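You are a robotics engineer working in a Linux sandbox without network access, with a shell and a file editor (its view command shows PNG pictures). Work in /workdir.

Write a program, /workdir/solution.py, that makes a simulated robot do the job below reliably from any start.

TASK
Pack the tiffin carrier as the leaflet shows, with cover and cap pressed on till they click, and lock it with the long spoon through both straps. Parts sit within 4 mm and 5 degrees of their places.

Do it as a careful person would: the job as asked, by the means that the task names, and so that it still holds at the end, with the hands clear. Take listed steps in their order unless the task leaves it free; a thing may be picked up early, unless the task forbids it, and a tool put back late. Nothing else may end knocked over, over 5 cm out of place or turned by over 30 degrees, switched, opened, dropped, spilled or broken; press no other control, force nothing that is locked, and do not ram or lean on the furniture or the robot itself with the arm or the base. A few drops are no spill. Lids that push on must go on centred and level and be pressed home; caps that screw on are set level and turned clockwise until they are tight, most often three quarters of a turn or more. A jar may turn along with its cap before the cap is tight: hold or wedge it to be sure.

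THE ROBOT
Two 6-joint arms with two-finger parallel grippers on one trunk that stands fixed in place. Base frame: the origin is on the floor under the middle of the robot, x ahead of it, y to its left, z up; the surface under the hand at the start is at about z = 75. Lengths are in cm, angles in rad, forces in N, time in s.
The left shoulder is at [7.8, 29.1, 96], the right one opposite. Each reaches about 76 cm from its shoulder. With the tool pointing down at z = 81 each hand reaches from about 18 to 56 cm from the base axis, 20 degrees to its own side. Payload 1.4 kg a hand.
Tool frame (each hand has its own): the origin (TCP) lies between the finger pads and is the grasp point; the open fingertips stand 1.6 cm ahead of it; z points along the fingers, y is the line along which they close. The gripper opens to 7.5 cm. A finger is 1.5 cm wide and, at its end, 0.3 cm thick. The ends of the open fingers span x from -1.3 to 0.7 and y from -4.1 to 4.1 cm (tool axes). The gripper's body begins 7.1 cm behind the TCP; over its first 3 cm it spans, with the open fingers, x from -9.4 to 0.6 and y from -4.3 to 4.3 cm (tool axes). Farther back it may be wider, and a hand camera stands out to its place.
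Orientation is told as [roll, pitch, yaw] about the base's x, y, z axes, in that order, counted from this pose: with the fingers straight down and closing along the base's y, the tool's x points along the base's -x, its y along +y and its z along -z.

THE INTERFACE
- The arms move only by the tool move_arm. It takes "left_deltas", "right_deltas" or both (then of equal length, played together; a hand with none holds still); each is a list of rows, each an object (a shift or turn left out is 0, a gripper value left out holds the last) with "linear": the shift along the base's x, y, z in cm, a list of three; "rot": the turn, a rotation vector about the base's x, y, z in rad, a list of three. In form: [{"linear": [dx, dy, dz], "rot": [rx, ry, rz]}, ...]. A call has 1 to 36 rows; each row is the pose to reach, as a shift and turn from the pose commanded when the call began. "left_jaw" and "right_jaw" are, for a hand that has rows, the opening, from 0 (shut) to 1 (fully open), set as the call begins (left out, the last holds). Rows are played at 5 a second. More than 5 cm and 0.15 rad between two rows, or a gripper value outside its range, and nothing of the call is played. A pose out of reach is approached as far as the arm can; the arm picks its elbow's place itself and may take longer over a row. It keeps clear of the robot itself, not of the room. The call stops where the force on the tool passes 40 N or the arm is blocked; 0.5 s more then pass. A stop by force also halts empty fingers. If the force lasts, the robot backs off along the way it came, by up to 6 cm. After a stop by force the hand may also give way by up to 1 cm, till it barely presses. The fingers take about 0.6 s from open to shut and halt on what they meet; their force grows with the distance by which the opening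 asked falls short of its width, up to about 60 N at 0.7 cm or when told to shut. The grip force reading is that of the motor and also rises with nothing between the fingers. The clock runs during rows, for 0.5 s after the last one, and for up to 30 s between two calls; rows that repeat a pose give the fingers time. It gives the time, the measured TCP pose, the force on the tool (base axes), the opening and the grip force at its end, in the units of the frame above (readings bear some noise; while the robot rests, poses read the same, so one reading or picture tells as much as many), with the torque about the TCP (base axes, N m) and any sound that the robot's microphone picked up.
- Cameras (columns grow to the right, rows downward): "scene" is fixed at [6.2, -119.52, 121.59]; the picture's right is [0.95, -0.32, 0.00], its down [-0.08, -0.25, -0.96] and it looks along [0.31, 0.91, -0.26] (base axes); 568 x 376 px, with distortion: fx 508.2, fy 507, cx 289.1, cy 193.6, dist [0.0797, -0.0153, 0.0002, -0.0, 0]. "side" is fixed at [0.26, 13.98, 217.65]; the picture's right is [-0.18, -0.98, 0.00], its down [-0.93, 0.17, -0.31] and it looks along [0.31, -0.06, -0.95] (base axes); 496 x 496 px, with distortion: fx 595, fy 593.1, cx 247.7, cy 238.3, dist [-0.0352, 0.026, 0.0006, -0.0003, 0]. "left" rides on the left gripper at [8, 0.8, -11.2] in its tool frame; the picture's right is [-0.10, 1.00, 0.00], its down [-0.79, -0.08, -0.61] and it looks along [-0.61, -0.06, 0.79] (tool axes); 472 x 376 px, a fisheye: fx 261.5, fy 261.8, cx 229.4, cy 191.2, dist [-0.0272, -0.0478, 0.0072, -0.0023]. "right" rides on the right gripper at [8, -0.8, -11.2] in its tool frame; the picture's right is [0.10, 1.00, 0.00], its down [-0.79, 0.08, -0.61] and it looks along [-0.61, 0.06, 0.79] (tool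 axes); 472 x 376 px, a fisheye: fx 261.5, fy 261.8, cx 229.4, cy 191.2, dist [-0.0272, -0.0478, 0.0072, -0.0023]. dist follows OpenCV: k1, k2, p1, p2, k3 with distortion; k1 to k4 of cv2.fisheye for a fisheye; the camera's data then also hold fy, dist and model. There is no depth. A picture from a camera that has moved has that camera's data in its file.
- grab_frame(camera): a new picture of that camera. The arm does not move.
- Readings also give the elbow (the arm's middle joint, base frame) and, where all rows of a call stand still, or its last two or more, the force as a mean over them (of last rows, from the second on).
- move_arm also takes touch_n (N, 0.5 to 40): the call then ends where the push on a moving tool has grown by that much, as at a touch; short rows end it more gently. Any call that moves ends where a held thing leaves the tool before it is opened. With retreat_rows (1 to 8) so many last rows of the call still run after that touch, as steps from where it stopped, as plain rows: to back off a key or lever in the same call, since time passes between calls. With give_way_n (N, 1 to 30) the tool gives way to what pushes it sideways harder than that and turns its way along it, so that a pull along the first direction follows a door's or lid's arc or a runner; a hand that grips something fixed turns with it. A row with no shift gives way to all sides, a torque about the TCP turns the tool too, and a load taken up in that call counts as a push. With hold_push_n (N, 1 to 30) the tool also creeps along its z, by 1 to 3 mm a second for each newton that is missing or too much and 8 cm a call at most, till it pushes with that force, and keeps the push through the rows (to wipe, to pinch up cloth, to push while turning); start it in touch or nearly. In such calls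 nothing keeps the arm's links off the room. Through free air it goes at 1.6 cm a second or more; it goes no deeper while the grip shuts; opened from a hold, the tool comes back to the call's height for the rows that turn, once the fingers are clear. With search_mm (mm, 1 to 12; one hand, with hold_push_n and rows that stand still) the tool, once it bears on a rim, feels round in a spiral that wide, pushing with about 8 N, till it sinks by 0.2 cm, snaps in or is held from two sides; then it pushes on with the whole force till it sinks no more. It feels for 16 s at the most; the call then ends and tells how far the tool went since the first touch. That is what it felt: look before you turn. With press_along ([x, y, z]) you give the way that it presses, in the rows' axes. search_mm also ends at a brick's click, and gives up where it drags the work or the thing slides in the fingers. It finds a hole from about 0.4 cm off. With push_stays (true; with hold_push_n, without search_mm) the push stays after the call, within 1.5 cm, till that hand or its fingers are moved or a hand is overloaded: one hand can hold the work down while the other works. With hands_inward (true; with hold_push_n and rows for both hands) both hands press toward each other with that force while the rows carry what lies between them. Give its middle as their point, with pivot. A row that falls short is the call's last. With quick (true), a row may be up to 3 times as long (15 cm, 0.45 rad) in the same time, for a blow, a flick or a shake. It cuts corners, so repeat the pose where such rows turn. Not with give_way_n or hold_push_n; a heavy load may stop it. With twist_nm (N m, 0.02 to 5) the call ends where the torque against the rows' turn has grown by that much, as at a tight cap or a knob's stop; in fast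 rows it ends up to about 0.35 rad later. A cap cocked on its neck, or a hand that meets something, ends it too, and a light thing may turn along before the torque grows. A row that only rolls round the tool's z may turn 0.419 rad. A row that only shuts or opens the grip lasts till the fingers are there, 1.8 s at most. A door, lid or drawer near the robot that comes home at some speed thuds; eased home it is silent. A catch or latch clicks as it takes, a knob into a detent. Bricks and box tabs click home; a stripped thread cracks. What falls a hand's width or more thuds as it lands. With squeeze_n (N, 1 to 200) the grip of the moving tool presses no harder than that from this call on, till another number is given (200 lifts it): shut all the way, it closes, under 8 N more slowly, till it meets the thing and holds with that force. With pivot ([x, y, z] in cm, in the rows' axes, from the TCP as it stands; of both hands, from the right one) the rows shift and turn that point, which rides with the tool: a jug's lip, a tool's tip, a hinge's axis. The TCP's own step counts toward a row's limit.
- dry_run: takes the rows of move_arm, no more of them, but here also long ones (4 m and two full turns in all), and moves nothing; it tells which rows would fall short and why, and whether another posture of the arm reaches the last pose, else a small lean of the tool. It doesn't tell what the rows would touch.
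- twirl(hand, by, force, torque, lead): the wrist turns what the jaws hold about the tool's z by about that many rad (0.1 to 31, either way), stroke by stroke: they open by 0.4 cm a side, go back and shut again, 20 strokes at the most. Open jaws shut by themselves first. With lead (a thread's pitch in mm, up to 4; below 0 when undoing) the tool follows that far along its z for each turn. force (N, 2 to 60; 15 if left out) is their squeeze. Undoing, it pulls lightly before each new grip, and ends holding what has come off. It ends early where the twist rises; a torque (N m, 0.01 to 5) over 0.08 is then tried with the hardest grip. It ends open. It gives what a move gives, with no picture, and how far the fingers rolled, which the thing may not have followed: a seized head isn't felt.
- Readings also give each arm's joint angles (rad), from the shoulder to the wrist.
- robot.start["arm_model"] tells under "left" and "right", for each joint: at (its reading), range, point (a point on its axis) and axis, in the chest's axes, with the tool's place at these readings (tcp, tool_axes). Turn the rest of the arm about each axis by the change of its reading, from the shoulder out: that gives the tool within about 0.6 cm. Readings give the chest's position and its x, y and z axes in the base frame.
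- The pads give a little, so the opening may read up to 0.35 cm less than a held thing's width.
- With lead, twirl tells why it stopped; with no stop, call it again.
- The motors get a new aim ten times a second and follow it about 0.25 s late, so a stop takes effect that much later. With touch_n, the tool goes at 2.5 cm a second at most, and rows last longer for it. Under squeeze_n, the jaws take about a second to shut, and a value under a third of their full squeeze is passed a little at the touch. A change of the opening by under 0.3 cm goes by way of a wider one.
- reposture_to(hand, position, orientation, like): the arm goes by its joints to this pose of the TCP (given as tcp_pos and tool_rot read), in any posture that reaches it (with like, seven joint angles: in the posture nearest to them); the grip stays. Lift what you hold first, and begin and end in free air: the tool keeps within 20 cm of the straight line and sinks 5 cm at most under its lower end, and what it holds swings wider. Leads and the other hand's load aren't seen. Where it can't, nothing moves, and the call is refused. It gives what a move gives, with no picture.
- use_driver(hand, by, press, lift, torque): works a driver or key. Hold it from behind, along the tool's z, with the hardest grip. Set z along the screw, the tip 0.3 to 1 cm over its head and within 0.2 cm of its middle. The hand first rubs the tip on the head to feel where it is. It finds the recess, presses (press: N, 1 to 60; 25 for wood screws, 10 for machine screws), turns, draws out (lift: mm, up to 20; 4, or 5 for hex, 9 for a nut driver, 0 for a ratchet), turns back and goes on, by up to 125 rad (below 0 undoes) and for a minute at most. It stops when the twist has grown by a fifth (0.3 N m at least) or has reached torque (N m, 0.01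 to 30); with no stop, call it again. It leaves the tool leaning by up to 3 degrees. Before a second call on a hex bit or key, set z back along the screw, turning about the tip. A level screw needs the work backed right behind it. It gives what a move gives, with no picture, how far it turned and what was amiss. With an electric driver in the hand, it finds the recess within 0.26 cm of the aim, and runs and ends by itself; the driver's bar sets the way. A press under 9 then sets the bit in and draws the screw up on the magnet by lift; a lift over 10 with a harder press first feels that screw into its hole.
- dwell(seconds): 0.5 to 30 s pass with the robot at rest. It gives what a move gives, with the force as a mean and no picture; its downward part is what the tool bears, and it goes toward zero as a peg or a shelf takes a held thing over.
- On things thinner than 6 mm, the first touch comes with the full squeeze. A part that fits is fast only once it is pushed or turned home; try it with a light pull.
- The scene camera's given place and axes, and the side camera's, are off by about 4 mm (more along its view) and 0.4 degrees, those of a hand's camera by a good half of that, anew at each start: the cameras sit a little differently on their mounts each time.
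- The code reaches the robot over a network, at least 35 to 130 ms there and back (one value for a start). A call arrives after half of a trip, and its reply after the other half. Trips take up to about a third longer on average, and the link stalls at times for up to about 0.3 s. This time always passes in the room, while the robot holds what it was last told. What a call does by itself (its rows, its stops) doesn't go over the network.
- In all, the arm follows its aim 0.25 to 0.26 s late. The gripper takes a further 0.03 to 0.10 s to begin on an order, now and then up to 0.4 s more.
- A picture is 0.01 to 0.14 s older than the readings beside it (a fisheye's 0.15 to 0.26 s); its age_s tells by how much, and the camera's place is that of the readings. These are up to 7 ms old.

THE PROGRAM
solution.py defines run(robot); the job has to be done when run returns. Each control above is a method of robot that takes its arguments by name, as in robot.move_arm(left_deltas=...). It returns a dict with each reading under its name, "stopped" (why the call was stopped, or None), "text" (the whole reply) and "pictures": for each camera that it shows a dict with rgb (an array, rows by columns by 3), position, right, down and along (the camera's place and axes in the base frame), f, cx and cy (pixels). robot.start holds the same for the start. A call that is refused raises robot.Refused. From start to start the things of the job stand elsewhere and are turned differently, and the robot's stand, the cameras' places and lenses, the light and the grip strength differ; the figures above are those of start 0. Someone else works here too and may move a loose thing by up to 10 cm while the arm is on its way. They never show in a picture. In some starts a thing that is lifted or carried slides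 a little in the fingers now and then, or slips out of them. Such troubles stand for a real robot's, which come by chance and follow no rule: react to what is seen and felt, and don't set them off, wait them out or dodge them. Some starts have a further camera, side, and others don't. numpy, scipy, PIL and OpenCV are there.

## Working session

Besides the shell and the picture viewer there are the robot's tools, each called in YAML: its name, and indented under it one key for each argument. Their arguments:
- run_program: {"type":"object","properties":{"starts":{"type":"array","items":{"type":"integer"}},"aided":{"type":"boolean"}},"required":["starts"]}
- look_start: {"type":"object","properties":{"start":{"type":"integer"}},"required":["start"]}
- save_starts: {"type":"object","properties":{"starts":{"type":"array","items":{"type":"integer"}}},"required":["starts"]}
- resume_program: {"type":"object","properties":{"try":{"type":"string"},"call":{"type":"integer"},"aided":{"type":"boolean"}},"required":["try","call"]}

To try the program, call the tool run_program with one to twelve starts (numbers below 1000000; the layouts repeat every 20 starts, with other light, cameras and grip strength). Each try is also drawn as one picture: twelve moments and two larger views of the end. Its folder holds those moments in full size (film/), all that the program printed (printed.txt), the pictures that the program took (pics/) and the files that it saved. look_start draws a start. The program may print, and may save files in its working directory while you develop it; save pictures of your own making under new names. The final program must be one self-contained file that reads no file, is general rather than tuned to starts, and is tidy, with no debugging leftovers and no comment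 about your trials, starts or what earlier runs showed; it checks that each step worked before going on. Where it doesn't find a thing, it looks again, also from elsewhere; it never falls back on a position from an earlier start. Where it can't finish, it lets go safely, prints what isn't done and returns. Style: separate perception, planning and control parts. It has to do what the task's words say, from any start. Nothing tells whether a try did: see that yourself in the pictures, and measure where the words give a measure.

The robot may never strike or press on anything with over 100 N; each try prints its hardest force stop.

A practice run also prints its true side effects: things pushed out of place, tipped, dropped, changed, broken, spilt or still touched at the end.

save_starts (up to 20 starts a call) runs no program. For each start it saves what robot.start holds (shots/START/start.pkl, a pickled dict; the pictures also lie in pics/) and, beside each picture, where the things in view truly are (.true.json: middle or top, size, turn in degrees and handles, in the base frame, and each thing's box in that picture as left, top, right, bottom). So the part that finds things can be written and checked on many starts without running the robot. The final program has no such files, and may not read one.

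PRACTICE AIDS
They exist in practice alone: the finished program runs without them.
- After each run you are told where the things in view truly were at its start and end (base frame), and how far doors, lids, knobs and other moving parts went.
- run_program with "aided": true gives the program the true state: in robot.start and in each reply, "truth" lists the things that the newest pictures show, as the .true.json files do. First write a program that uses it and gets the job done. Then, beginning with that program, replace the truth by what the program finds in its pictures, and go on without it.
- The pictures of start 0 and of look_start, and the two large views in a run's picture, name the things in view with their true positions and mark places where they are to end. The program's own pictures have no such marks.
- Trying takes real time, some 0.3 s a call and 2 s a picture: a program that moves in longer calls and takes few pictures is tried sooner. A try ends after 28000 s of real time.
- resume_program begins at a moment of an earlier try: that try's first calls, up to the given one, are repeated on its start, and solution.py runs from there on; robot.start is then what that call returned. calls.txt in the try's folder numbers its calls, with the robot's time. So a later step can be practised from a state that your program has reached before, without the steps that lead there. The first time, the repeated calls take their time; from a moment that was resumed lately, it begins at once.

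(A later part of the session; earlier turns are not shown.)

```bash
cd /workdir && wc -l src/*.py && cat tmp/harness.py && cat solution.py && cat tmp/dev.py && cat tmp/ed.py
```

```text
   112 src/a_geometry.py
   168 src/b_shapes.py
   183 src/c_models.py
   204 src/d_fit.py
    86 src/e_kinematics.py
   237 src/f_world.py
   176 src/g_find.py
    99 src/h_grips.py
   309 src/i_plan.py
   122 src/k_arm.py
   129 src/l_rig.py
   107 src/m_watch.py
   124 src/n_fitting.py
   106 src/o_job.py
  2162 total
from dev import *
import dev, traceback
class Spy:
    def __init__(s,robot,base=0):
        s.r=robot; s.n=base; s.start=robot.start; s.Refused=robot.Refused; s.truth={}; s.log=open('calls.log','a'); s.pics=0
    def __getattr__(s,k):
        f=getattr(s.r,k)
        def g(**kw):
            s.n+=1; r=f(**kw)
            if r.get('truth'):
                tr=r['truth']; s.things=tr['things'] if isinstance(tr,dict) else tr; s.truth=true_poses(s.things)
            if k=='grab_frame': s.pics+=1
            else:
                h='left' if 'left_deltas' in kw or kw.get('hand')=='left' else 'right'
                snd=[l for l in r['text'].split('\n') if l.strip() and not l.startswith(('time_s','left','right','chest','truth'))]
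                print(s.n,k[:4],h[0],len(kw.get(h+'_deltas',[])),{a:b for a,b in kw.items() if 'deltas' not in a and b is not None} or '',r[h+'_tcp_pos'],r[h+'_force'],r[h+'_opening'],snd or '',file=s.log,flush=True)
            s.last=r
            return r
        return g
    def __reduce__(s): return (dict,())
SPY=None; JOB=None
def log(*a): print(*a,file=SPY.log,flush=True)
_fit=World.fit; _obs=Watch.observe
def observe(self,view,names):
    fits={}; tried={}
    def rec(w,v,n):
        f=_fit(w,v,n)
        if f is not None and (n not in fits or agreement(f)>agreement(fits[n])+.08): fits[n]=f; tried[n]=tried.get(n,-1)+1
        return f
    World.fit=rec
    try: q=_obs(self,view,names)
    finally: World.fit=_fit
    W=self.world; s=''
    for n,f in fits.items(): s+=' %s%s %.2f/%d/%.0f'%(n,'*'*tried[n],f.share(),f.count,f.surprise)
    log(SPY.n,'look',view.hand[0],s)
    os.makedirs('dbg',exist_ok=True)
    pickle.dump((view.hand,view.picture.data,{n:(f.relative,f.scan.edges.points,f.hits) for n,f in fits.items()},{n:W.pose(n) for n in list(W.local)+list(HANDS)},W.camera(view.hand),getattr(SPY,'things',None),view.postures),open('dbg/%03d.pkl'%SPY.n,'wb'))
    return q
Watch.observe=observe
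_pi=Picture.__init__
def pinit(self,camera,data): _pi(self,camera,data); self.data=data
Picture.__init__=pinit
def after(cls,meth,fn):
    old=getattr(cls,meth)
    def new(self,*a,**k):
        r=old(self,*a,**k); fn(self,r,*a); return r
    setattr(cls,meth,new)
def before(cls,meth,fn):
    old=getattr(cls,meth)
    def new(self,*a,**k):
        fn(self,*a); return old(self,*a,**k)
    setattr(cls,meth,new)
def state(F,r=None):
    rel,sp=F.world.between(F.base,F.name); k=[1,1,1,100,100,100]
    log('      ',F.name,twist_between(F.seat,rel)*k,'sd',np.sqrt(np.diag(sp))*k,('tip',F.misses(SPOON_TIP*X)) if F.name=='spoon' else '')
after(Fitting,'look',state)
before(Job,'pick',lambda J,t:log('== pick',t.name,t.hand,'%.1f'%t.cost,'final' if t.final else t.goal[:3,3]))
after(Job,'pick',lambda J,r,t:(log('   held',twist_between(inverse(t.grip),J.world.local[t.name])),checkpoint(J,t=t)))
after(Job,'seat',lambda J,r,t:log('== seated',t.name,J.world.local[t.name][:3,3],'%.3f'%tilt_of(J.world.local[t.name]),SPY.truth.get(t.name,[np.eye(4)])[0][:3,3]-SPY.truth.get('frame',[np.eye(4)])[0][:3,3]))
after(Job,'carry_out',lambda J,r,t:checkpoint(J))
after(Finder,'find',lambda F,r,n,*a:log('== find',n,r,F.world.pose(n)[:3,3] if r else '') if len(F.world.local)==11 or not r else None)
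_ti=Trouble.__init__
def tinit(self,*a): _ti(self,*a); log('!! TROUBLE',*a)
Trouble.__init__=tinit
def checkpoint(job,**extra):
    os.makedirs('ck',exist_ok=True); pickle.dump((job,extra),open('ck/%03d.pkl'%SPY.n,'wb')); log('[ck %d]'%SPY.n)
def begin(robot,resume=None):
    global SPY
    if resume is None:
        SPY=Spy(robot); return Job(SPY),{}
    run,n=resume; SPY=Spy(robot,n)
    job,extra=pickle.load(open('/workdir/runs/%s/ck/%03d.pkl'%(run,n),'rb')); job.rig.robot=SPY
    for a in job.rig.arms.values(): a.robot=SPY
    return job,extra
def spy(): return SPY
import sys; sys.path.insert(0,'/workdir/tmp')
from harness import *
def run(robot):
    job,_=begin(robot)
    try:
        job.watch.discover(); checkpoint(job)
        job.place_frame()
        for name in ORDER: job.pack(name)
    except Trouble as t: print('trouble',t)
import sys,glob,pickle,json,time,os
_src=''.join(open(f).read() for f in sorted(glob.glob('/workdir/src/*.py')))
open('/workdir/tmp/_all.py','w').write(_src)
exec(compile(_src,'/workdir/tmp/_all.py','exec'))
np.set_printoptions(precision=2,suppress=True,linewidth=170)
NAMES={'carrier frame':'frame','dal tin':'dal','rice tin':'rice','bread tin':'bread','carrier lid':'lid','dal cover':'cover','pot cap':'cap','pickle pot':'pot','locking spoon':'spoon','first tiffin board':'board1','second tiffin board':'board2'}
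def true_poses(things):
    out={}
    for t in things:
        n=NAMES.get(t['name'])
        if n is None: continue
        c=np.array(t['centre'],float)
        if n.startswith('board'): c[2]=75
        elif n=='spoon': c[2]=76.95
        else: c[2]-=t['size'][2]/2
        out[n]=(upright(c,np.radians(t['yaw'])),t.get('tilt',0))
    return out
def truth_of(start):
    th=[]
    for f in glob.glob(f'/workdir/shots/{start%20}/pics/*.true.json'): th+=json.load(open(f))['things']
    d=true_poses(th)
    if start%20==9: d['board1']=(upright([50.8,11,75],-np.pi/2),0)
    return d
def draw(pic,fits,k=3,crop=False,flip=True,size=None):
    im=cv2.resize(np.clip(pic.raw*1.15,0,255).astype(np.uint8),None,fx=k,fy=k,interpolation=cv2.INTER_CUBIC); A=[]
    for f in fits:
        if f is None: continue
        px=pic.project(apply(f.relative,f.scan.edges.points)); A.append(px)
        for p,h in zip(px,f.hits):
            cv2.circle(im,tuple(int(v) for v in np.rint(((p+.5)*k-.5)*8)),8 if k<5 else 10,(0,255,0) if h>0.5 else (255,0,0),-1,cv2.LINE_AA,3)
    if crop and A:
        A=np.vstack(A); c=(A.min(0)+A.max(0))/2; h=(A.max(0)-A.min(0)).max()/2+8
        lo=np.maximum(((c-h)*k).astype(int),0); hi=((c+h)*k).astype(int); im=im[lo[1]:hi[1],lo[0]:hi[0]]
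    if size: s=size/max(im.shape[:2]); im=cv2.resize(im,None,fx=s,fy=s,interpolation=cv2.INTER_AREA)
    return im[::-1,::-1].copy() if flip and pic.fisheye else im
def grid(ims,n,path='/workdir/tmp/a.jpg'):
    ims=list(ims)
    h=max(i.shape[0] for i in ims); w=max(i.shape[1] for i in ims)
    ims=[np.pad(i,((0,h-i.shape[0]),(0,w-i.shape[1]),(0,0))) for i in ims]
    while len(ims)%n: ims.append(np.zeros_like(ims[0]))
    cv2.imwrite(path,np.vstack([np.hstack(ims[i:i+n]) for i in range(0,len(ims),n)])[:,:,::-1],[cv2.IMWRITE_JPEG_QUALITY,92])
def label(im,t):
    im=np.ascontiguousarray(im); cv2.putText(im,t,(4,16),0,0.5,(0,0,0),3); cv2.putText(im,t,(4,16),0,0.5,(255,255,0),1); return im
def read_tool(r,h): return pose(r[h+'_tcp_pos'],Rotation.from_euler('xyz',r[h+'_tool_rot']).as_matrix()@TOOL_DOWN)
def survey_data(st,run='01[01]'):
    S,log=pickle.load(open(glob.glob(f'/workdir/runs/{run}_start{st}/log.pkl')[0],'rb'))
    K={h:Kinematics(S,h) for h in HANDS}
    mounts={h:inverse(read_tool(S,h))@Picture(h,S['pictures'][h]).given for h in HANDS}
    views=[]
    for h,p,q,side,op,oq in log:
        pic=Picture(h,p); o='left' if h=='right' else 'right'
        qq=K[h].solve(pic.given@inverse(mounts[h]))
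        v=View(pic,{h:Posture(qq,side,op),o:Posture(oq,np.zeros(6),7.5)}); v.q=q; views.append(v)
    return World(K,mounts,views[0].postures),views
def sub(f,a,b,n=1):
    f='/workdir/'+f if '/' in f else [p for p in __import__('glob').glob('/workdir/src/*.py') if p.split('/')[-1].startswith(f)][0]
    s=open(f).read(); assert a in s,(f,a); assert n==0 or s.count(a)==1,(f,a,s.count(a)); open(f,'w').write(s.replace(a,b))
```

```bash
cd /workdir && cat src/o_job.py src/n_fitting.py
```

```text
# ======================================================================================
# The job.
# ======================================================================================

class Job:
    ATTEMPTS = 8

    def __init__(self, robot):
        self.rig = Rig(robot)
        self.world, self.planner, self.watch = self.rig.world, self.rig.planner, Watch(self.rig)
        self.done, self.fitting = [], None

    def confirm(self, hand, name):
        self.world.shake(name, 0.08)
        if self.watch.glance([hand], name):
            self.watch.lost.add(name)
            raise Trouble('the %s is not where it was' % name)

    def pick(self, transfer):
        rig, world, name, hand, grip = self.rig, self.world, transfer.name, transfer.hand, transfer.grip

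        def above(height):
            return world.pose(name) @ pose(Z * height) @ grip
        self.watch.park(other_hand(hand))
        clear = cloud_of(name)[:, 2].max() - apply(grip, (0.7, 0, 1.6))[2] + 0.8
        rig.travel(hand, above(max(Planner.HOVER, clear + 1)), WIDTHS[name] + GRIP_SPARE)
        self.confirm(hand, name)
        rig.go(hand, above(clear))
        self.confirm(hand, name)
        rig.trim(hand, above(clear), np.eye(4), (0.15, 0.1, 0.3, 0.03, 0.03, 0.02), -Z)
        rig.go(hand, above(0.9), 0.8)
        rig.go(hand, above(0), 0.5)
        rig.grip(hand, 0)
        if not 0.12 < rig.arms[hand].opening < WIDTHS[name] + 0.5:
            self.watch.lost.add(name)
            raise Trouble('the fingers missed the %s' % name)
        world.attach(name, hand)
        world.shake(name, 0.15)
        rig.arms[hand].bear(MASSES[name], apply(world.local[name], Z))
        rig.go(hand, shifted(world.pose(hand), Z * (1.2 if name == 'frame' else 2.5)), 0.8)
        if self.watch.glance([hand], name):
            raise Trouble('the %s is not seen in the hand' % name)

    def release(self, hand, name, parent):
        rig, world = self.rig, self.world
        world.attach(name, parent)
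        rig.arms[hand].bear(0.0)
        rig.grip(hand, WIDTHS[name] + RELEASE_SPARE)
        world.shake(name, 0.1)

    def set_down(self, transfer):
        rig, world, name, hand = self.rig, self.world, transfer.name, transfer.hand

        def above(height):
            return shifted(transfer.goal, Z * height) @ inverse(world.local[name])
        rig.travel(hand, above(1.5))
        self.watch.glance([hand], name)
        if free_room(name, transfer.goal[None, :3, 3], self.planner.obstacles())[0] < 0.5:
            raise Trouble('the spot for the %s is no longer free' % name)
        rig.go(hand, above(0.3), 0.5)
        rig.arms[hand].bear(0.0)
        rig.go(hand, above(-0.3), 0.4, free=False)
        self.release(hand, name, None)
        rig.go(hand, shifted(world.pose(hand), Z * Planner.HOVER))
        self.confirm(hand, name)
        world.settle(name)

    def seat(self, transfer):
        rig, world, name, hand = self.rig, self.world, transfer.name, transfer.hand
        self.fitting = Fitting(self.watch, transfer)
        self.fitting.bring_in()
        self.release(hand, name, self.fitting.base)
        self.watch.glance(self.fitting.eyes, name, 'frame')
        rig.go(hand, shifted(world.pose(hand), Z * (4.0 if name == 'spoon' else self.fitting.length)), 1.0)
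        self.watch.glance(self.fitting.eyes, name, 'frame')
        self.fitting = None

    def carry_out(self, transfer):
        if transfer is None:
            raise Trouble('no way to do it was found')
        if self.world.parent[transfer.name] not in HANDS:
            self.pick(transfer)
            if transfer.final:
                transfer = self.planner.to_seat(transfer.name)
        if transfer.final:
            self.seat(transfer)
        else:
            self.set_down(transfer)

    def place_frame(self):
        for _ in range(3):
            transfer = self.planner.toward_station()
            if transfer is None:
                return
            self.carry_out(transfer)
            if transfer.name == 'frame':
                return

    def pack(self, name):
        for _ in range(3):
            transfer = self.planner.toward_seat(name)
            self.carry_out(transfer)
            if transfer.final:
                return


# ======================================================================================
# Control 4: bringing a held part to its seat, by sight.
# ======================================================================================

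class Fitting:
    STRIDE, SHORT, DEEP, TRIES = 3.5, 0.5, 0.9, 6
    FORCES = (7, 13, 20, 27)

    def __init__(self, watch, transfer):
        self.watch, self.rig, self.world = watch, watch.rig, watch.world
        self.name, self.hand, self.base = transfer.name, transfer.hand, SEATS[transfer.name][0]
        self.seat = inverse(self.world.pose(self.base)) @ transfer.goal
        self.way, self.length = unit(run_up(self.name)), float(np.linalg.norm(run_up(self.name)))
        self.eyes = [self.hand]

    def aim(self, distance):
        """The tool's pose that has the part this far before its seat."""
        return self.world.pose(self.base) @ self.seat @ pose(self.way * distance) @ inverse(self.world.local[self.name])

    def misses(self, points):
        """How far some points of the part are from their places."""
        return apply(inverse(self.world.pose(self.base) @ self.seat) @ self.world.pose(self.name), points) - points

    def ahead(self, points=np.zeros((1, 3))):
        return float((self.misses(points) @ self.way).max())

    def on_the_way(self):
        miss = self.misses(np.zeros(3))
        return np.linalg.norm(miss - self.ahead() * self.way) < 1.5 and -1 < self.ahead() < self.length

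    def look(self):
        unseen = self.watch.glance(self.eyes, *dict.fromkeys((self.name, 'frame', self.base)))
        if self.name in unseen:
            raise Trouble('the %s is not seen in the hand' % self.name)
        return not {'frame', self.base} <= set(unseen)

    def move(self, distance, speed=0.6):
        touching = distance < gates_of(self.name)[0][0]
        stopped = self.rig.line(self.hand, self.aim(distance), speed, free=not touching)
        if stopped:
            raise Trouble(stopped)
        if touching:
            self.world.shake('frame', 0.04)
            self.world.shake(self.name, 0.04)
        self.look()

    def advance(self, distance):
        for step in np.linspace(self.ahead(), distance, int(abs(self.ahead() - distance) / self.STRIDE) + 2)[1:]:
            self.move(step)
            if self.ahead() > step + 1.0:
                raise Trouble('the %s is held up' % self.name)

    def pass_gate(self, gate, points):
        """Lines up before a narrow place and goes in; backs off and lines up again if the part is held up."""
        if self.ahead(points) < gate - 0.35:
            return
        if self.name == 'spoon':
            tolerances = (0.3, 0.1, 0.05, 0.06, 0.02, 0.02)
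        else:
            tolerances = (0.06, 0.06, 0.3, 0.025, 0.025, 0.5) if self.name in ROUND else (0.05, 0.15, 0.3, 0.03, 0.02, 0.03)
        for _ in range(self.TRIES):
            self.advance(gate + self.SHORT)
            for _ in range(3):
                focus = self.world.local[self.name] @ pose(points.mean(0))
                onward = -(self.world.pose(self.name)[:3, :3] @ self.way)
                if not self.rig.trim(self.hand, self.aim(gate + self.SHORT), focus, tolerances, onward):
                    break
                self.look()
            self.move(max(gate - self.DEEP, -0.3), 0.35)
            if self.ahead(points) < gate - 0.35:
                return
        raise Trouble('the %s does not go in' % self.name)

    def press(self):
        """Presses ever harder till the part clicks, then eases off."""
        arm, centre = self.rig.arms[self.hand], self.world.local[self.name][:3, 3]
        for force in self.FORCES:
            if arm.clicked or self.rig.press(self.hand, force, centre):
                break
        if not arm.astray:
            self.rig.press(self.hand, 1.0, centre)
        if not arm.clicked:
            raise Trouble('the %s did not click' % self.name)

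    def bring_in(self):
        rig, arm = self.rig, self.rig.arms[self.hand]
        if not self.on_the_way():
            rig.travel(self.hand, self.aim(self.length))
            self.world.shake(self.name, 0.08)
            self.world.shake('frame', 0.04)
        if self.name == 'spoon':
            self.post_lookout()
        if not self.look():
            self.watch.lost.add('frame')
            raise Trouble('the carrier is not where it was')
        arm.clicked = False
        for gate, points in gates_of(self.name):
            self.pass_gate(gate, points)
        if self.ahead() > 1.0:
            self.advance(0.6)
        if self.name == 'spoon':
            for _ in range(self.TRIES):
                if abs(self.ahead()) > 0.12:
                    self.move(0, 0.35)
            return
        arm.bear(0.0)
        self.move(-0.3, 0.35)
        if self.ahead() > 0.35:
            raise Trouble('the %s does not go home' % self.name)
        if self.name in PRESSED:
            self.press()

    def post_lookout(self):
        """Has the other hand's camera watch the slots from the side."""
        world, planner, other = self.world, self.rig.planner, other_hand(self.hand)
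        seat = world.pose(self.base) @ self.seat
        swept = np.vstack([planner.arm_points(self.hand) - seat[:3, 0] * gone for gone in np.linspace(0, self.ahead(), 4)])
        for tool in planner.viewpoints(other, seat[:3, 3], 21, 3, seat[:3, 0], swept):
            if planner.route(other, tool, self.rig.arms[other].opening) is not None:
                self.rig.travel(other, tool)
                self.eyes = [other, self.hand]
                return
```

```bash
cd /workdir && cat src/m_watch.py src/l_rig.py src/k_arm.py
```

```text
# ======================================================================================
# Control 3: keeping track of the things.
# ======================================================================================

SURVEY = [(24, 46, 103, 0.2, 0.12), (36, 38, 102, 0.0, 0.5), (26, 20, 103, 0.1, 0.1), (35, 10, 102, -0.15, 0.5), (27, 6, 102, -0.6, 0.15)]
SEARCH_ORDER = BOARDS + ('lid', 'cap', 'dal', 'rice', 'bread', 'cover', 'pot', 'frame', 'spoon')


def survey_pose(hand, x, y, z, yaw, lean):
    side = 1 if hand == 'left' else -1
    return pose((x, side * y, z), tool_axes(side * yaw, lean))


class Watch:
    def __init__(self, rig):
        self.rig, self.world, self.planner, self.finder = rig, rig.world, rig.planner, Finder(rig.world)
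        self.lost = set()

    def park(self, hand):
        target = survey_pose(hand, *SURVEY[0])
        if np.linalg.norm((self.world.pose(hand) - target)[:3, 3]) > 5:
            self.rig.travel(hand, target)

    def survey(self, shift=0.0):
        """Views of the whole work place from high above it."""
        views = []
        self.rig.sweep('right', survey_pose('right', *SURVEY[0]))
        for hand, stops in (('left', SURVEY[::-1]), ('right', SURVEY)):
            for x, y, z, yaw, lean in stops:
                self.rig.sweep(hand, survey_pose(hand, x + shift, y, z, yaw, lean + 0.03 * shift))
                views.append(self.rig.look(hand))
        return views

    def discover(self):
        views = []
        for shift in (0, 3, -3):
            views += self.survey(shift)
            for name in SEARCH_ORDER:
                if name not in self.world.local and not self.finder.find(name, views) and name in BOARDS:
                    break
            if len(self.world.local) == len(SEARCH_ORDER):
                return
            self.rig.sweep('right', survey_pose('right', *SURVEY[0]))
        raise Trouble('not found: ' + ', '.join(name for name in SEARCH_ORDER if name not in self.world.local))

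    def track(self, view, name):
        """Fits a thing where it is expected, or near there if that is plainly better; returns the agreement, None if out of sight."""
        world = self.world
        fit = world.fit(view, name)
        if fit is None:
            return None
        for size in (0.25, 0.8):
            if agreement(fit) > 0.86 or world.parent[name] not in (None, *HANDS):
                break
            trial = world.copy()
            trial.shake(name, size)
            wider = trial.fit(view, name)
            if agreement(wider) > max(agreement(fit) + 0.08, 0.68) and wider.count > 0.7 * fit.count:
                world.adopt(trial)
                fit = wider
        if agreement(fit) > GOOD:
            world.accept(view, name, fit)
        return agreement(fit)

    def observe(self, view, names):
        """Follows the named things closely and the others as far as they agree; returns the agreements of the named ones."""
        world = self.world
        agreements = [self.track(view, name) or 0.0 for name in names]
        for name in [name for name in world.local if name not in names and name not in self.lost]:
            fit = world.fit(view, name)
            if agreement(fit) > 0.7:
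                world.accept(view, name, fit)
            elif fit and fit.share() < 0.4 and fit.count > 60 and world.parent[name] is None and name not in BOARDS + ('frame',):
                if not self.finder.find(name, [view], world.pose(name)[:3, 3]):
                    self.lost.add(name)
        return agreements

    def glance(self, hands, *names):
        """Looks with these hands; returns the named things that none of them saw."""
        best = np.max([self.observe(self.rig.look(hand), names) for hand in hands], 0)
        return [name for name, value in zip(names, best) if value <= GOOD]

    def views_of(self, point, distance, count):
        """Views of a point from different sides, one after the other, by the nearer free hand first."""
        free = [hand for hand in HANDS if not self.world.children(hand)]
        for hand in sorted(free, key=lambda h: np.linalg.norm(self.world.kinematics[h].base - point)):
            if other_hand(hand) in free:
                self.park(other_hand(hand))
            for tool in self.planner.viewpoints(hand, point, distance, count):
                if self.planner.route(hand, tool, self.rig.arms[hand].opening) is not None:
                    self.rig.travel(hand, tool)
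                    yield self.rig.look(hand)

    def locate(self, name):
        """Looks for a thing that is not where it was, first around there and then everywhere."""
        place, views = self.world.pose(name)[:3, 3], []
        for view in self.views_of(place, 28, 2):
            views.append(view)
            if self.finder.find(name, views, place):
                return self.lost.discard(name)
        for hand in HANDS:
            self.park(hand)
        if not self.finder.find(name, views + self.survey()):
            raise Trouble('the %s was not found' % name)
        self.lost.discard(name)


# ======================================================================================
# Control 2: moving the hands to true poses in the room, and looking.
# ======================================================================================

class Trouble(Exception):
    """A step did not go as planned and has to be taken up afresh."""


class Rig:
    SUBSETS = [list(joints) for count in (1, 2, 3, 4, 6) for joints in itertools.combinations(range(6), count)]

    def __init__(self, robot):
        self.robot = robot
        self.arms = {hand: Arm(robot, hand) for hand in HANDS}
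        mounts = {hand: inverse(arm.kinematics.tool(arm.joints)) @ Picture(hand, robot.start['pictures'][hand]).given
                  for hand, arm in self.arms.items()}
        self.world = World({hand: arm.kinematics for hand, arm in self.arms.items()}, mounts, self.postures())
        self.planner = Planner(self.world)

    def postures(self):
        return {hand: arm.posture() for hand, arm in self.arms.items()}

    def sync(self):
        self.world.assume(self.postures())

    def look(self, hand):
        picture = Picture(hand, self.robot.grab_frame(camera=hand)['pictures'][hand])
        arm = self.arms[hand]
        arm.joints = arm.kinematics.solve(picture.given @ inverse(self.world.mounts[hand]))
        self.sync()
        return View(picture, self.postures())

    def _links(self, hand, tools):
        """The joint angles, with their play but without the other errors, that bring the tool to true poses."""
        world, arm = self.world, self.arms[hand]
        joints = self.planner.joints(hand, tools)
        first, last = (world.joint_error(hand, Posture(at, np.zeros(6), 0, arm.load)) for at in (arm.joints, joints[-1]))
        return joints - first - np.linspace(0, 1, len(joints))[:, None] * (last - first)

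    def _follow(self, hand, links, **options):
        stopped = self.arms[hand].follow(links, self.world.errors[hand][World.PLAY], **options)
        self.sync()
        return stopped

    def play(self, hand, tools, speed, **options):
        """Moves through poses, the first of them the present one, at a speed in cm a row; returns why it stopped, or None."""
        links = self._links(hand, tools)
        effort = np.maximum(np.linalg.norm(np.diff(tools[:, :3, 3], axis=0), axis=1), 40 * np.linalg.norm(np.diff(links, axis=0), axis=1))
        way = np.append(0, np.cumsum(effort + 1e-9))
        parts = int(way[-1] / speed / 28) + 1
        rows = int(way[-1] / speed / parts) + 4
        pace = np.minimum(np.minimum(np.arange(rows) + 1, np.arange(rows)[::-1] + 1), 4)
        for part in range(parts):
            at = (part + np.cumsum(pace) / pace.sum()) * way[-1] / parts
            stopped = self._follow(hand, np.stack([np.interp(at, way, column) for column in links.T], -1), **options)
            if stopped:
                return stopped
        return None

    def line(self, hand, target, speed=1.5, **options):
        start = self.world.pose(hand)
        return self.play(hand, np.array([blend(start, target, s) for s in np.linspace(0, 1, 12)]), speed, **options)

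    def go(self, hand, target, speed=1.5, **options):
        stopped = self.line(hand, target, speed, **options)
        if stopped:
            raise Trouble(stopped)

    def sweep(self, hand, target):
        """Moves high above everything, where no route is needed."""
        start, end = (self.planner.joints(hand, tool) for tool in (self.world.pose(hand), target))
        self.play(hand, self.world.stand(hand) @ self.world.kinematics[hand].tool(np.linspace(start, end, 12)), 3.2)

    def travel(self, hand, target, opening=None):
        arm = self.arms[hand]
        if arm.astray:
            arm.recall()
            self.sync()
        tools = self.planner.route(hand, target, max(arm.opening, opening or 0))
        if tools is None:
            raise Trouble('no clear way for the %s hand' % hand)
        stopped = self.play(hand, tools, 2.2 if arm.load else 3.2, opening=opening)
        if stopped:
            raise Trouble(stopped)

    def grip(self, hand, opening, **options):
        stopped = self.arms[hand].grip(opening, **options)
        self.sync()
        return stopped

    def press(self, hand, force, point):
        stopped = self.arms[hand].press(force, point)
        self.sync()
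        return stopped

    def offset(self, hand, target, focus):
        """The twist, at a pose that rides with the tool, that is still missing to a target."""
        return twist_between(self.world.pose(hand) @ focus, target @ focus)

    def trim(self, hand, target, focus, tolerances, onward, tries=10):
        """Sticking joints can't creep: backs off those that matter and brings them up again, from the side that suits the way onward.
        Tells whether the hand had to move."""
        arm, world = self.arms[hand], self.world
        for attempt in range(tries + 1):
            miss = self.offset(hand, target, focus) / tolerances
            jacobian = arm.kinematics.jacobian(arm.joints)
            coming = np.linalg.solve(jacobian, np.append(world.pose(hand)[:3, :3].T @ onward, np.zeros(3)))
            slopes = adjoint(inverse(focus)) @ jacobian / np.array(tolerances)[:, None]
            best, steps = miss @ miss, None
            if best < 1 + 0.3 * attempt or attempt == tries:
                break
            for subset in self.SUBSETS:
                part = slopes[:, subset]
                step = np.linalg.solve(part.T @ part + np.eye(len(subset)) / 0.05 ** 2, part.T @ miss)
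                cost = np.square(miss - part @ step).sum() + 0.3 * np.square(part * Friction.SCATTER[subset]).sum()
                if cost < best:
                    best, steps = cost, np.zeros(6)
                    steps[subset] = step
            if steps is None:
                break
            sides = np.where(np.abs(coming) > 0.004, np.sign(coming), np.where(np.abs(steps) > 0.009, np.sign(steps), arm.side + (arm.side == 0)))
            goal = arm.joints + world.errors[hand][World.PLAY] * arm.side + steps
            back = np.where(steps == 0, 0, np.where(steps * sides > 0.009, steps, 0.011 * sides))
            stopped = self._follow(hand, [goal - share * back for share in (1, 1, 0.6, 0.3, 0)])
            if stopped:
                raise Trouble(stopped)
        return attempt > 0


# ======================================================================================
# Control 1: an arm that follows joint paths in spite of its friction.
# ======================================================================================

class Friction:
    """A moving joint stops short of its command by a load's share plus a drag against its way."""
    SCATTER = np.array([2.0, 2.8, 3.2, 3.0, 3.0, 2.5]) * 1e-3

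    def __init__(self):
        self.terms = np.array([[0, 0, 0, 0, 0, 0], [5, 13, 11, 8.5, 7, 7.5]]).T * 1e-3
        self.spread = np.tile(np.diag([3e-3, 2.5e-3]) ** 2, (6, 1, 1))

    def lag(self, side):
        return self.terms[:, 0] + side * self.terms[:, 1]

    def doubt(self, load, drag=0.0):
        self.spread[:, 0, 0] += np.square(load)
        self.spread[:, 1, 1] += np.square(drag)

    def learn(self, lag, side, moved):
        for j in np.flatnonzero(moved):
            row = np.array([1.0, side[j]])
            variance = row @ self.spread[j] @ row + self.SCATTER[j] ** 2
            gain = self.spread[j] @ row / variance
            self.terms[j] += gain * np.clip(lag[j] - row @ self.terms[j], -3 * np.sqrt(variance), 3 * np.sqrt(variance))
            self.spread[j] -= np.outer(gain, row @ self.spread[j])


class Arm:
    MOST_ROWS, FULL_OPENING, STILL = 36, 7.5, 0.002
    STIFFNESS = np.array([80, 80, 80, 10, 10, 10.0])

    def __init__(self, robot, hand):
        self.robot, self.hand = robot, hand
        self.kinematics = Kinematics(robot.start, hand)
        self.friction = Friction()
        self.side, self.bend, self.astray, self.clicked = np.zeros(6), np.zeros(6), False, False
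        self.load, self.load_centre = 0.0, np.zeros(3)
        self.read(robot.start)
        self.command = self.joints.copy()

    def read(self, reply):
        def value(name):
            return reply[self.hand + '_' + name]
        self.reading = value('tcp_pos'), value('tool_rot'), value('joint angles')
        axes = Rotation.from_euler('xyz', value('tool_rot')).as_matrix() @ TOOL_DOWN
        self.joints = self.kinematics.solve(pose(value('tcp_pos'), axes))
        self.opening, self.force = float(value('opening')), np.array(value('force'), float)

    def posture(self):
        return Posture(self.joints, self.side, self.opening, self.load)

    def send(self, commands, opening=None, **options):
        """Plays joint commands, one a row; returns why it stopped early, or None."""
        start = self.kinematics.tool(self.command)
        options[self.hand + '_deltas'] = [
            {'linear': (T[:3, 3] - start[:3, 3]).tolist(), 'rot': turn_of(T[:3, :3] @ start[:3, :3].T).tolist()}
            for T in self.kinematics.tool(np.array(commands))]
        if opening is not None:
            options[self.hand + '_jaw'] = float(np.clip(opening / self.FULL_OPENING, 0, 1))
        reply = self.robot.move_arm(**options)
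        self.read(reply)
        self.command = np.array(commands[-1])
        self.clicked |= bool(re.search(r'heard:.*(snap|click)', reply['text']))
        if reply.get('stopped'):
            self.command, self.bend, self.astray = self.joints.copy(), np.zeros(6), True
            self.friction.doubt(0.008)
        return reply.get('stopped')

    def lead_for(self, joints, force, point):
        """How far the commands must lead the soft joints for an upward force (N) at a point of the tool."""
        tool, points, axes = self.kinematics.chain(joints)
        return 0.01 * force * np.cross(axes, apply(tool, point) - points)[:, 2] / self.STIFFNESS

    def follow(self, path, play, free=True, **options):
        """Leads each joint by its lag, play and load, so that the links follow the path. In free air the lags are learnt."""
        before, farthest = self.joints, self.joints + play * self.side
        command, commands, run = self.command - self.bend, [], np.zeros(6)
        for links in path:
            step = links - farthest
            moving = (np.abs(step) > self.STILL) | ((step * self.side > 0) & (run > 0))
            run = np.where(moving, np.where(step * self.side > 0, run, 0) + np.abs(step), run)
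            self.side = np.where(moving, np.sign(step), self.side)
            farthest = np.where(moving, links, farthest)
            command = np.where(moving, links - play * self.side + self.friction.lag(self.side), command)
            self.bend = self.lead_for(links, 9.81 * self.load, self.load_centre)
            commands.append(command + self.bend)
        stopped = self.send(commands + commands[-1:], **options)
        travel = min(1.0, float(np.linalg.norm(self.joints - before)))
        self.friction.doubt(2.5e-3 * np.sqrt(travel) + 2e-4, 1e-3 * np.sqrt(travel))
        if free and not stopped:
            self.friction.learn(command - self.joints, self.side, run > 0.007)
        return stopped

    def grip(self, opening, rows=4, **options):
        return self.send([self.command] * rows, opening, **options)

    def press(self, force, point):
        """Stays in place and presses down with a force (N) at a point of the tool."""
        bend = self.lead_for(self.joints, -force, point)
        commands = list(np.linspace(self.command, self.command + bend - self.bend, 7)[1:])
        self.bend = bend
        return self.send(commands + commands[-1:])

    def bear(self, load, centre=(0, 0, 0)):
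        """From now on the hand carries this mass (kg), with its centre at this point of the tool."""
        self.friction.doubt(0.3 * self.lead_for(self.joints, 9.81 * (load - self.load), centre))
        self.load, self.load_centre = load, np.array(centre, float)

    def recall(self):
        """After a stop the commanded pose is unknown; this sets it to where the arm is."""
        position, orientation, like = self.reading
        joints, self.astray = self.joints.copy(), False
        try:
            self.read(self.robot.reposture_to(hand=self.hand, position=position, orientation=orientation, like=like))
        except self.robot.Refused:
            return
        self.command, self.bend = joints, np.zeros(6)
        self.friction.terms[:, 0] = 0
        self.friction.doubt(0.004)
```

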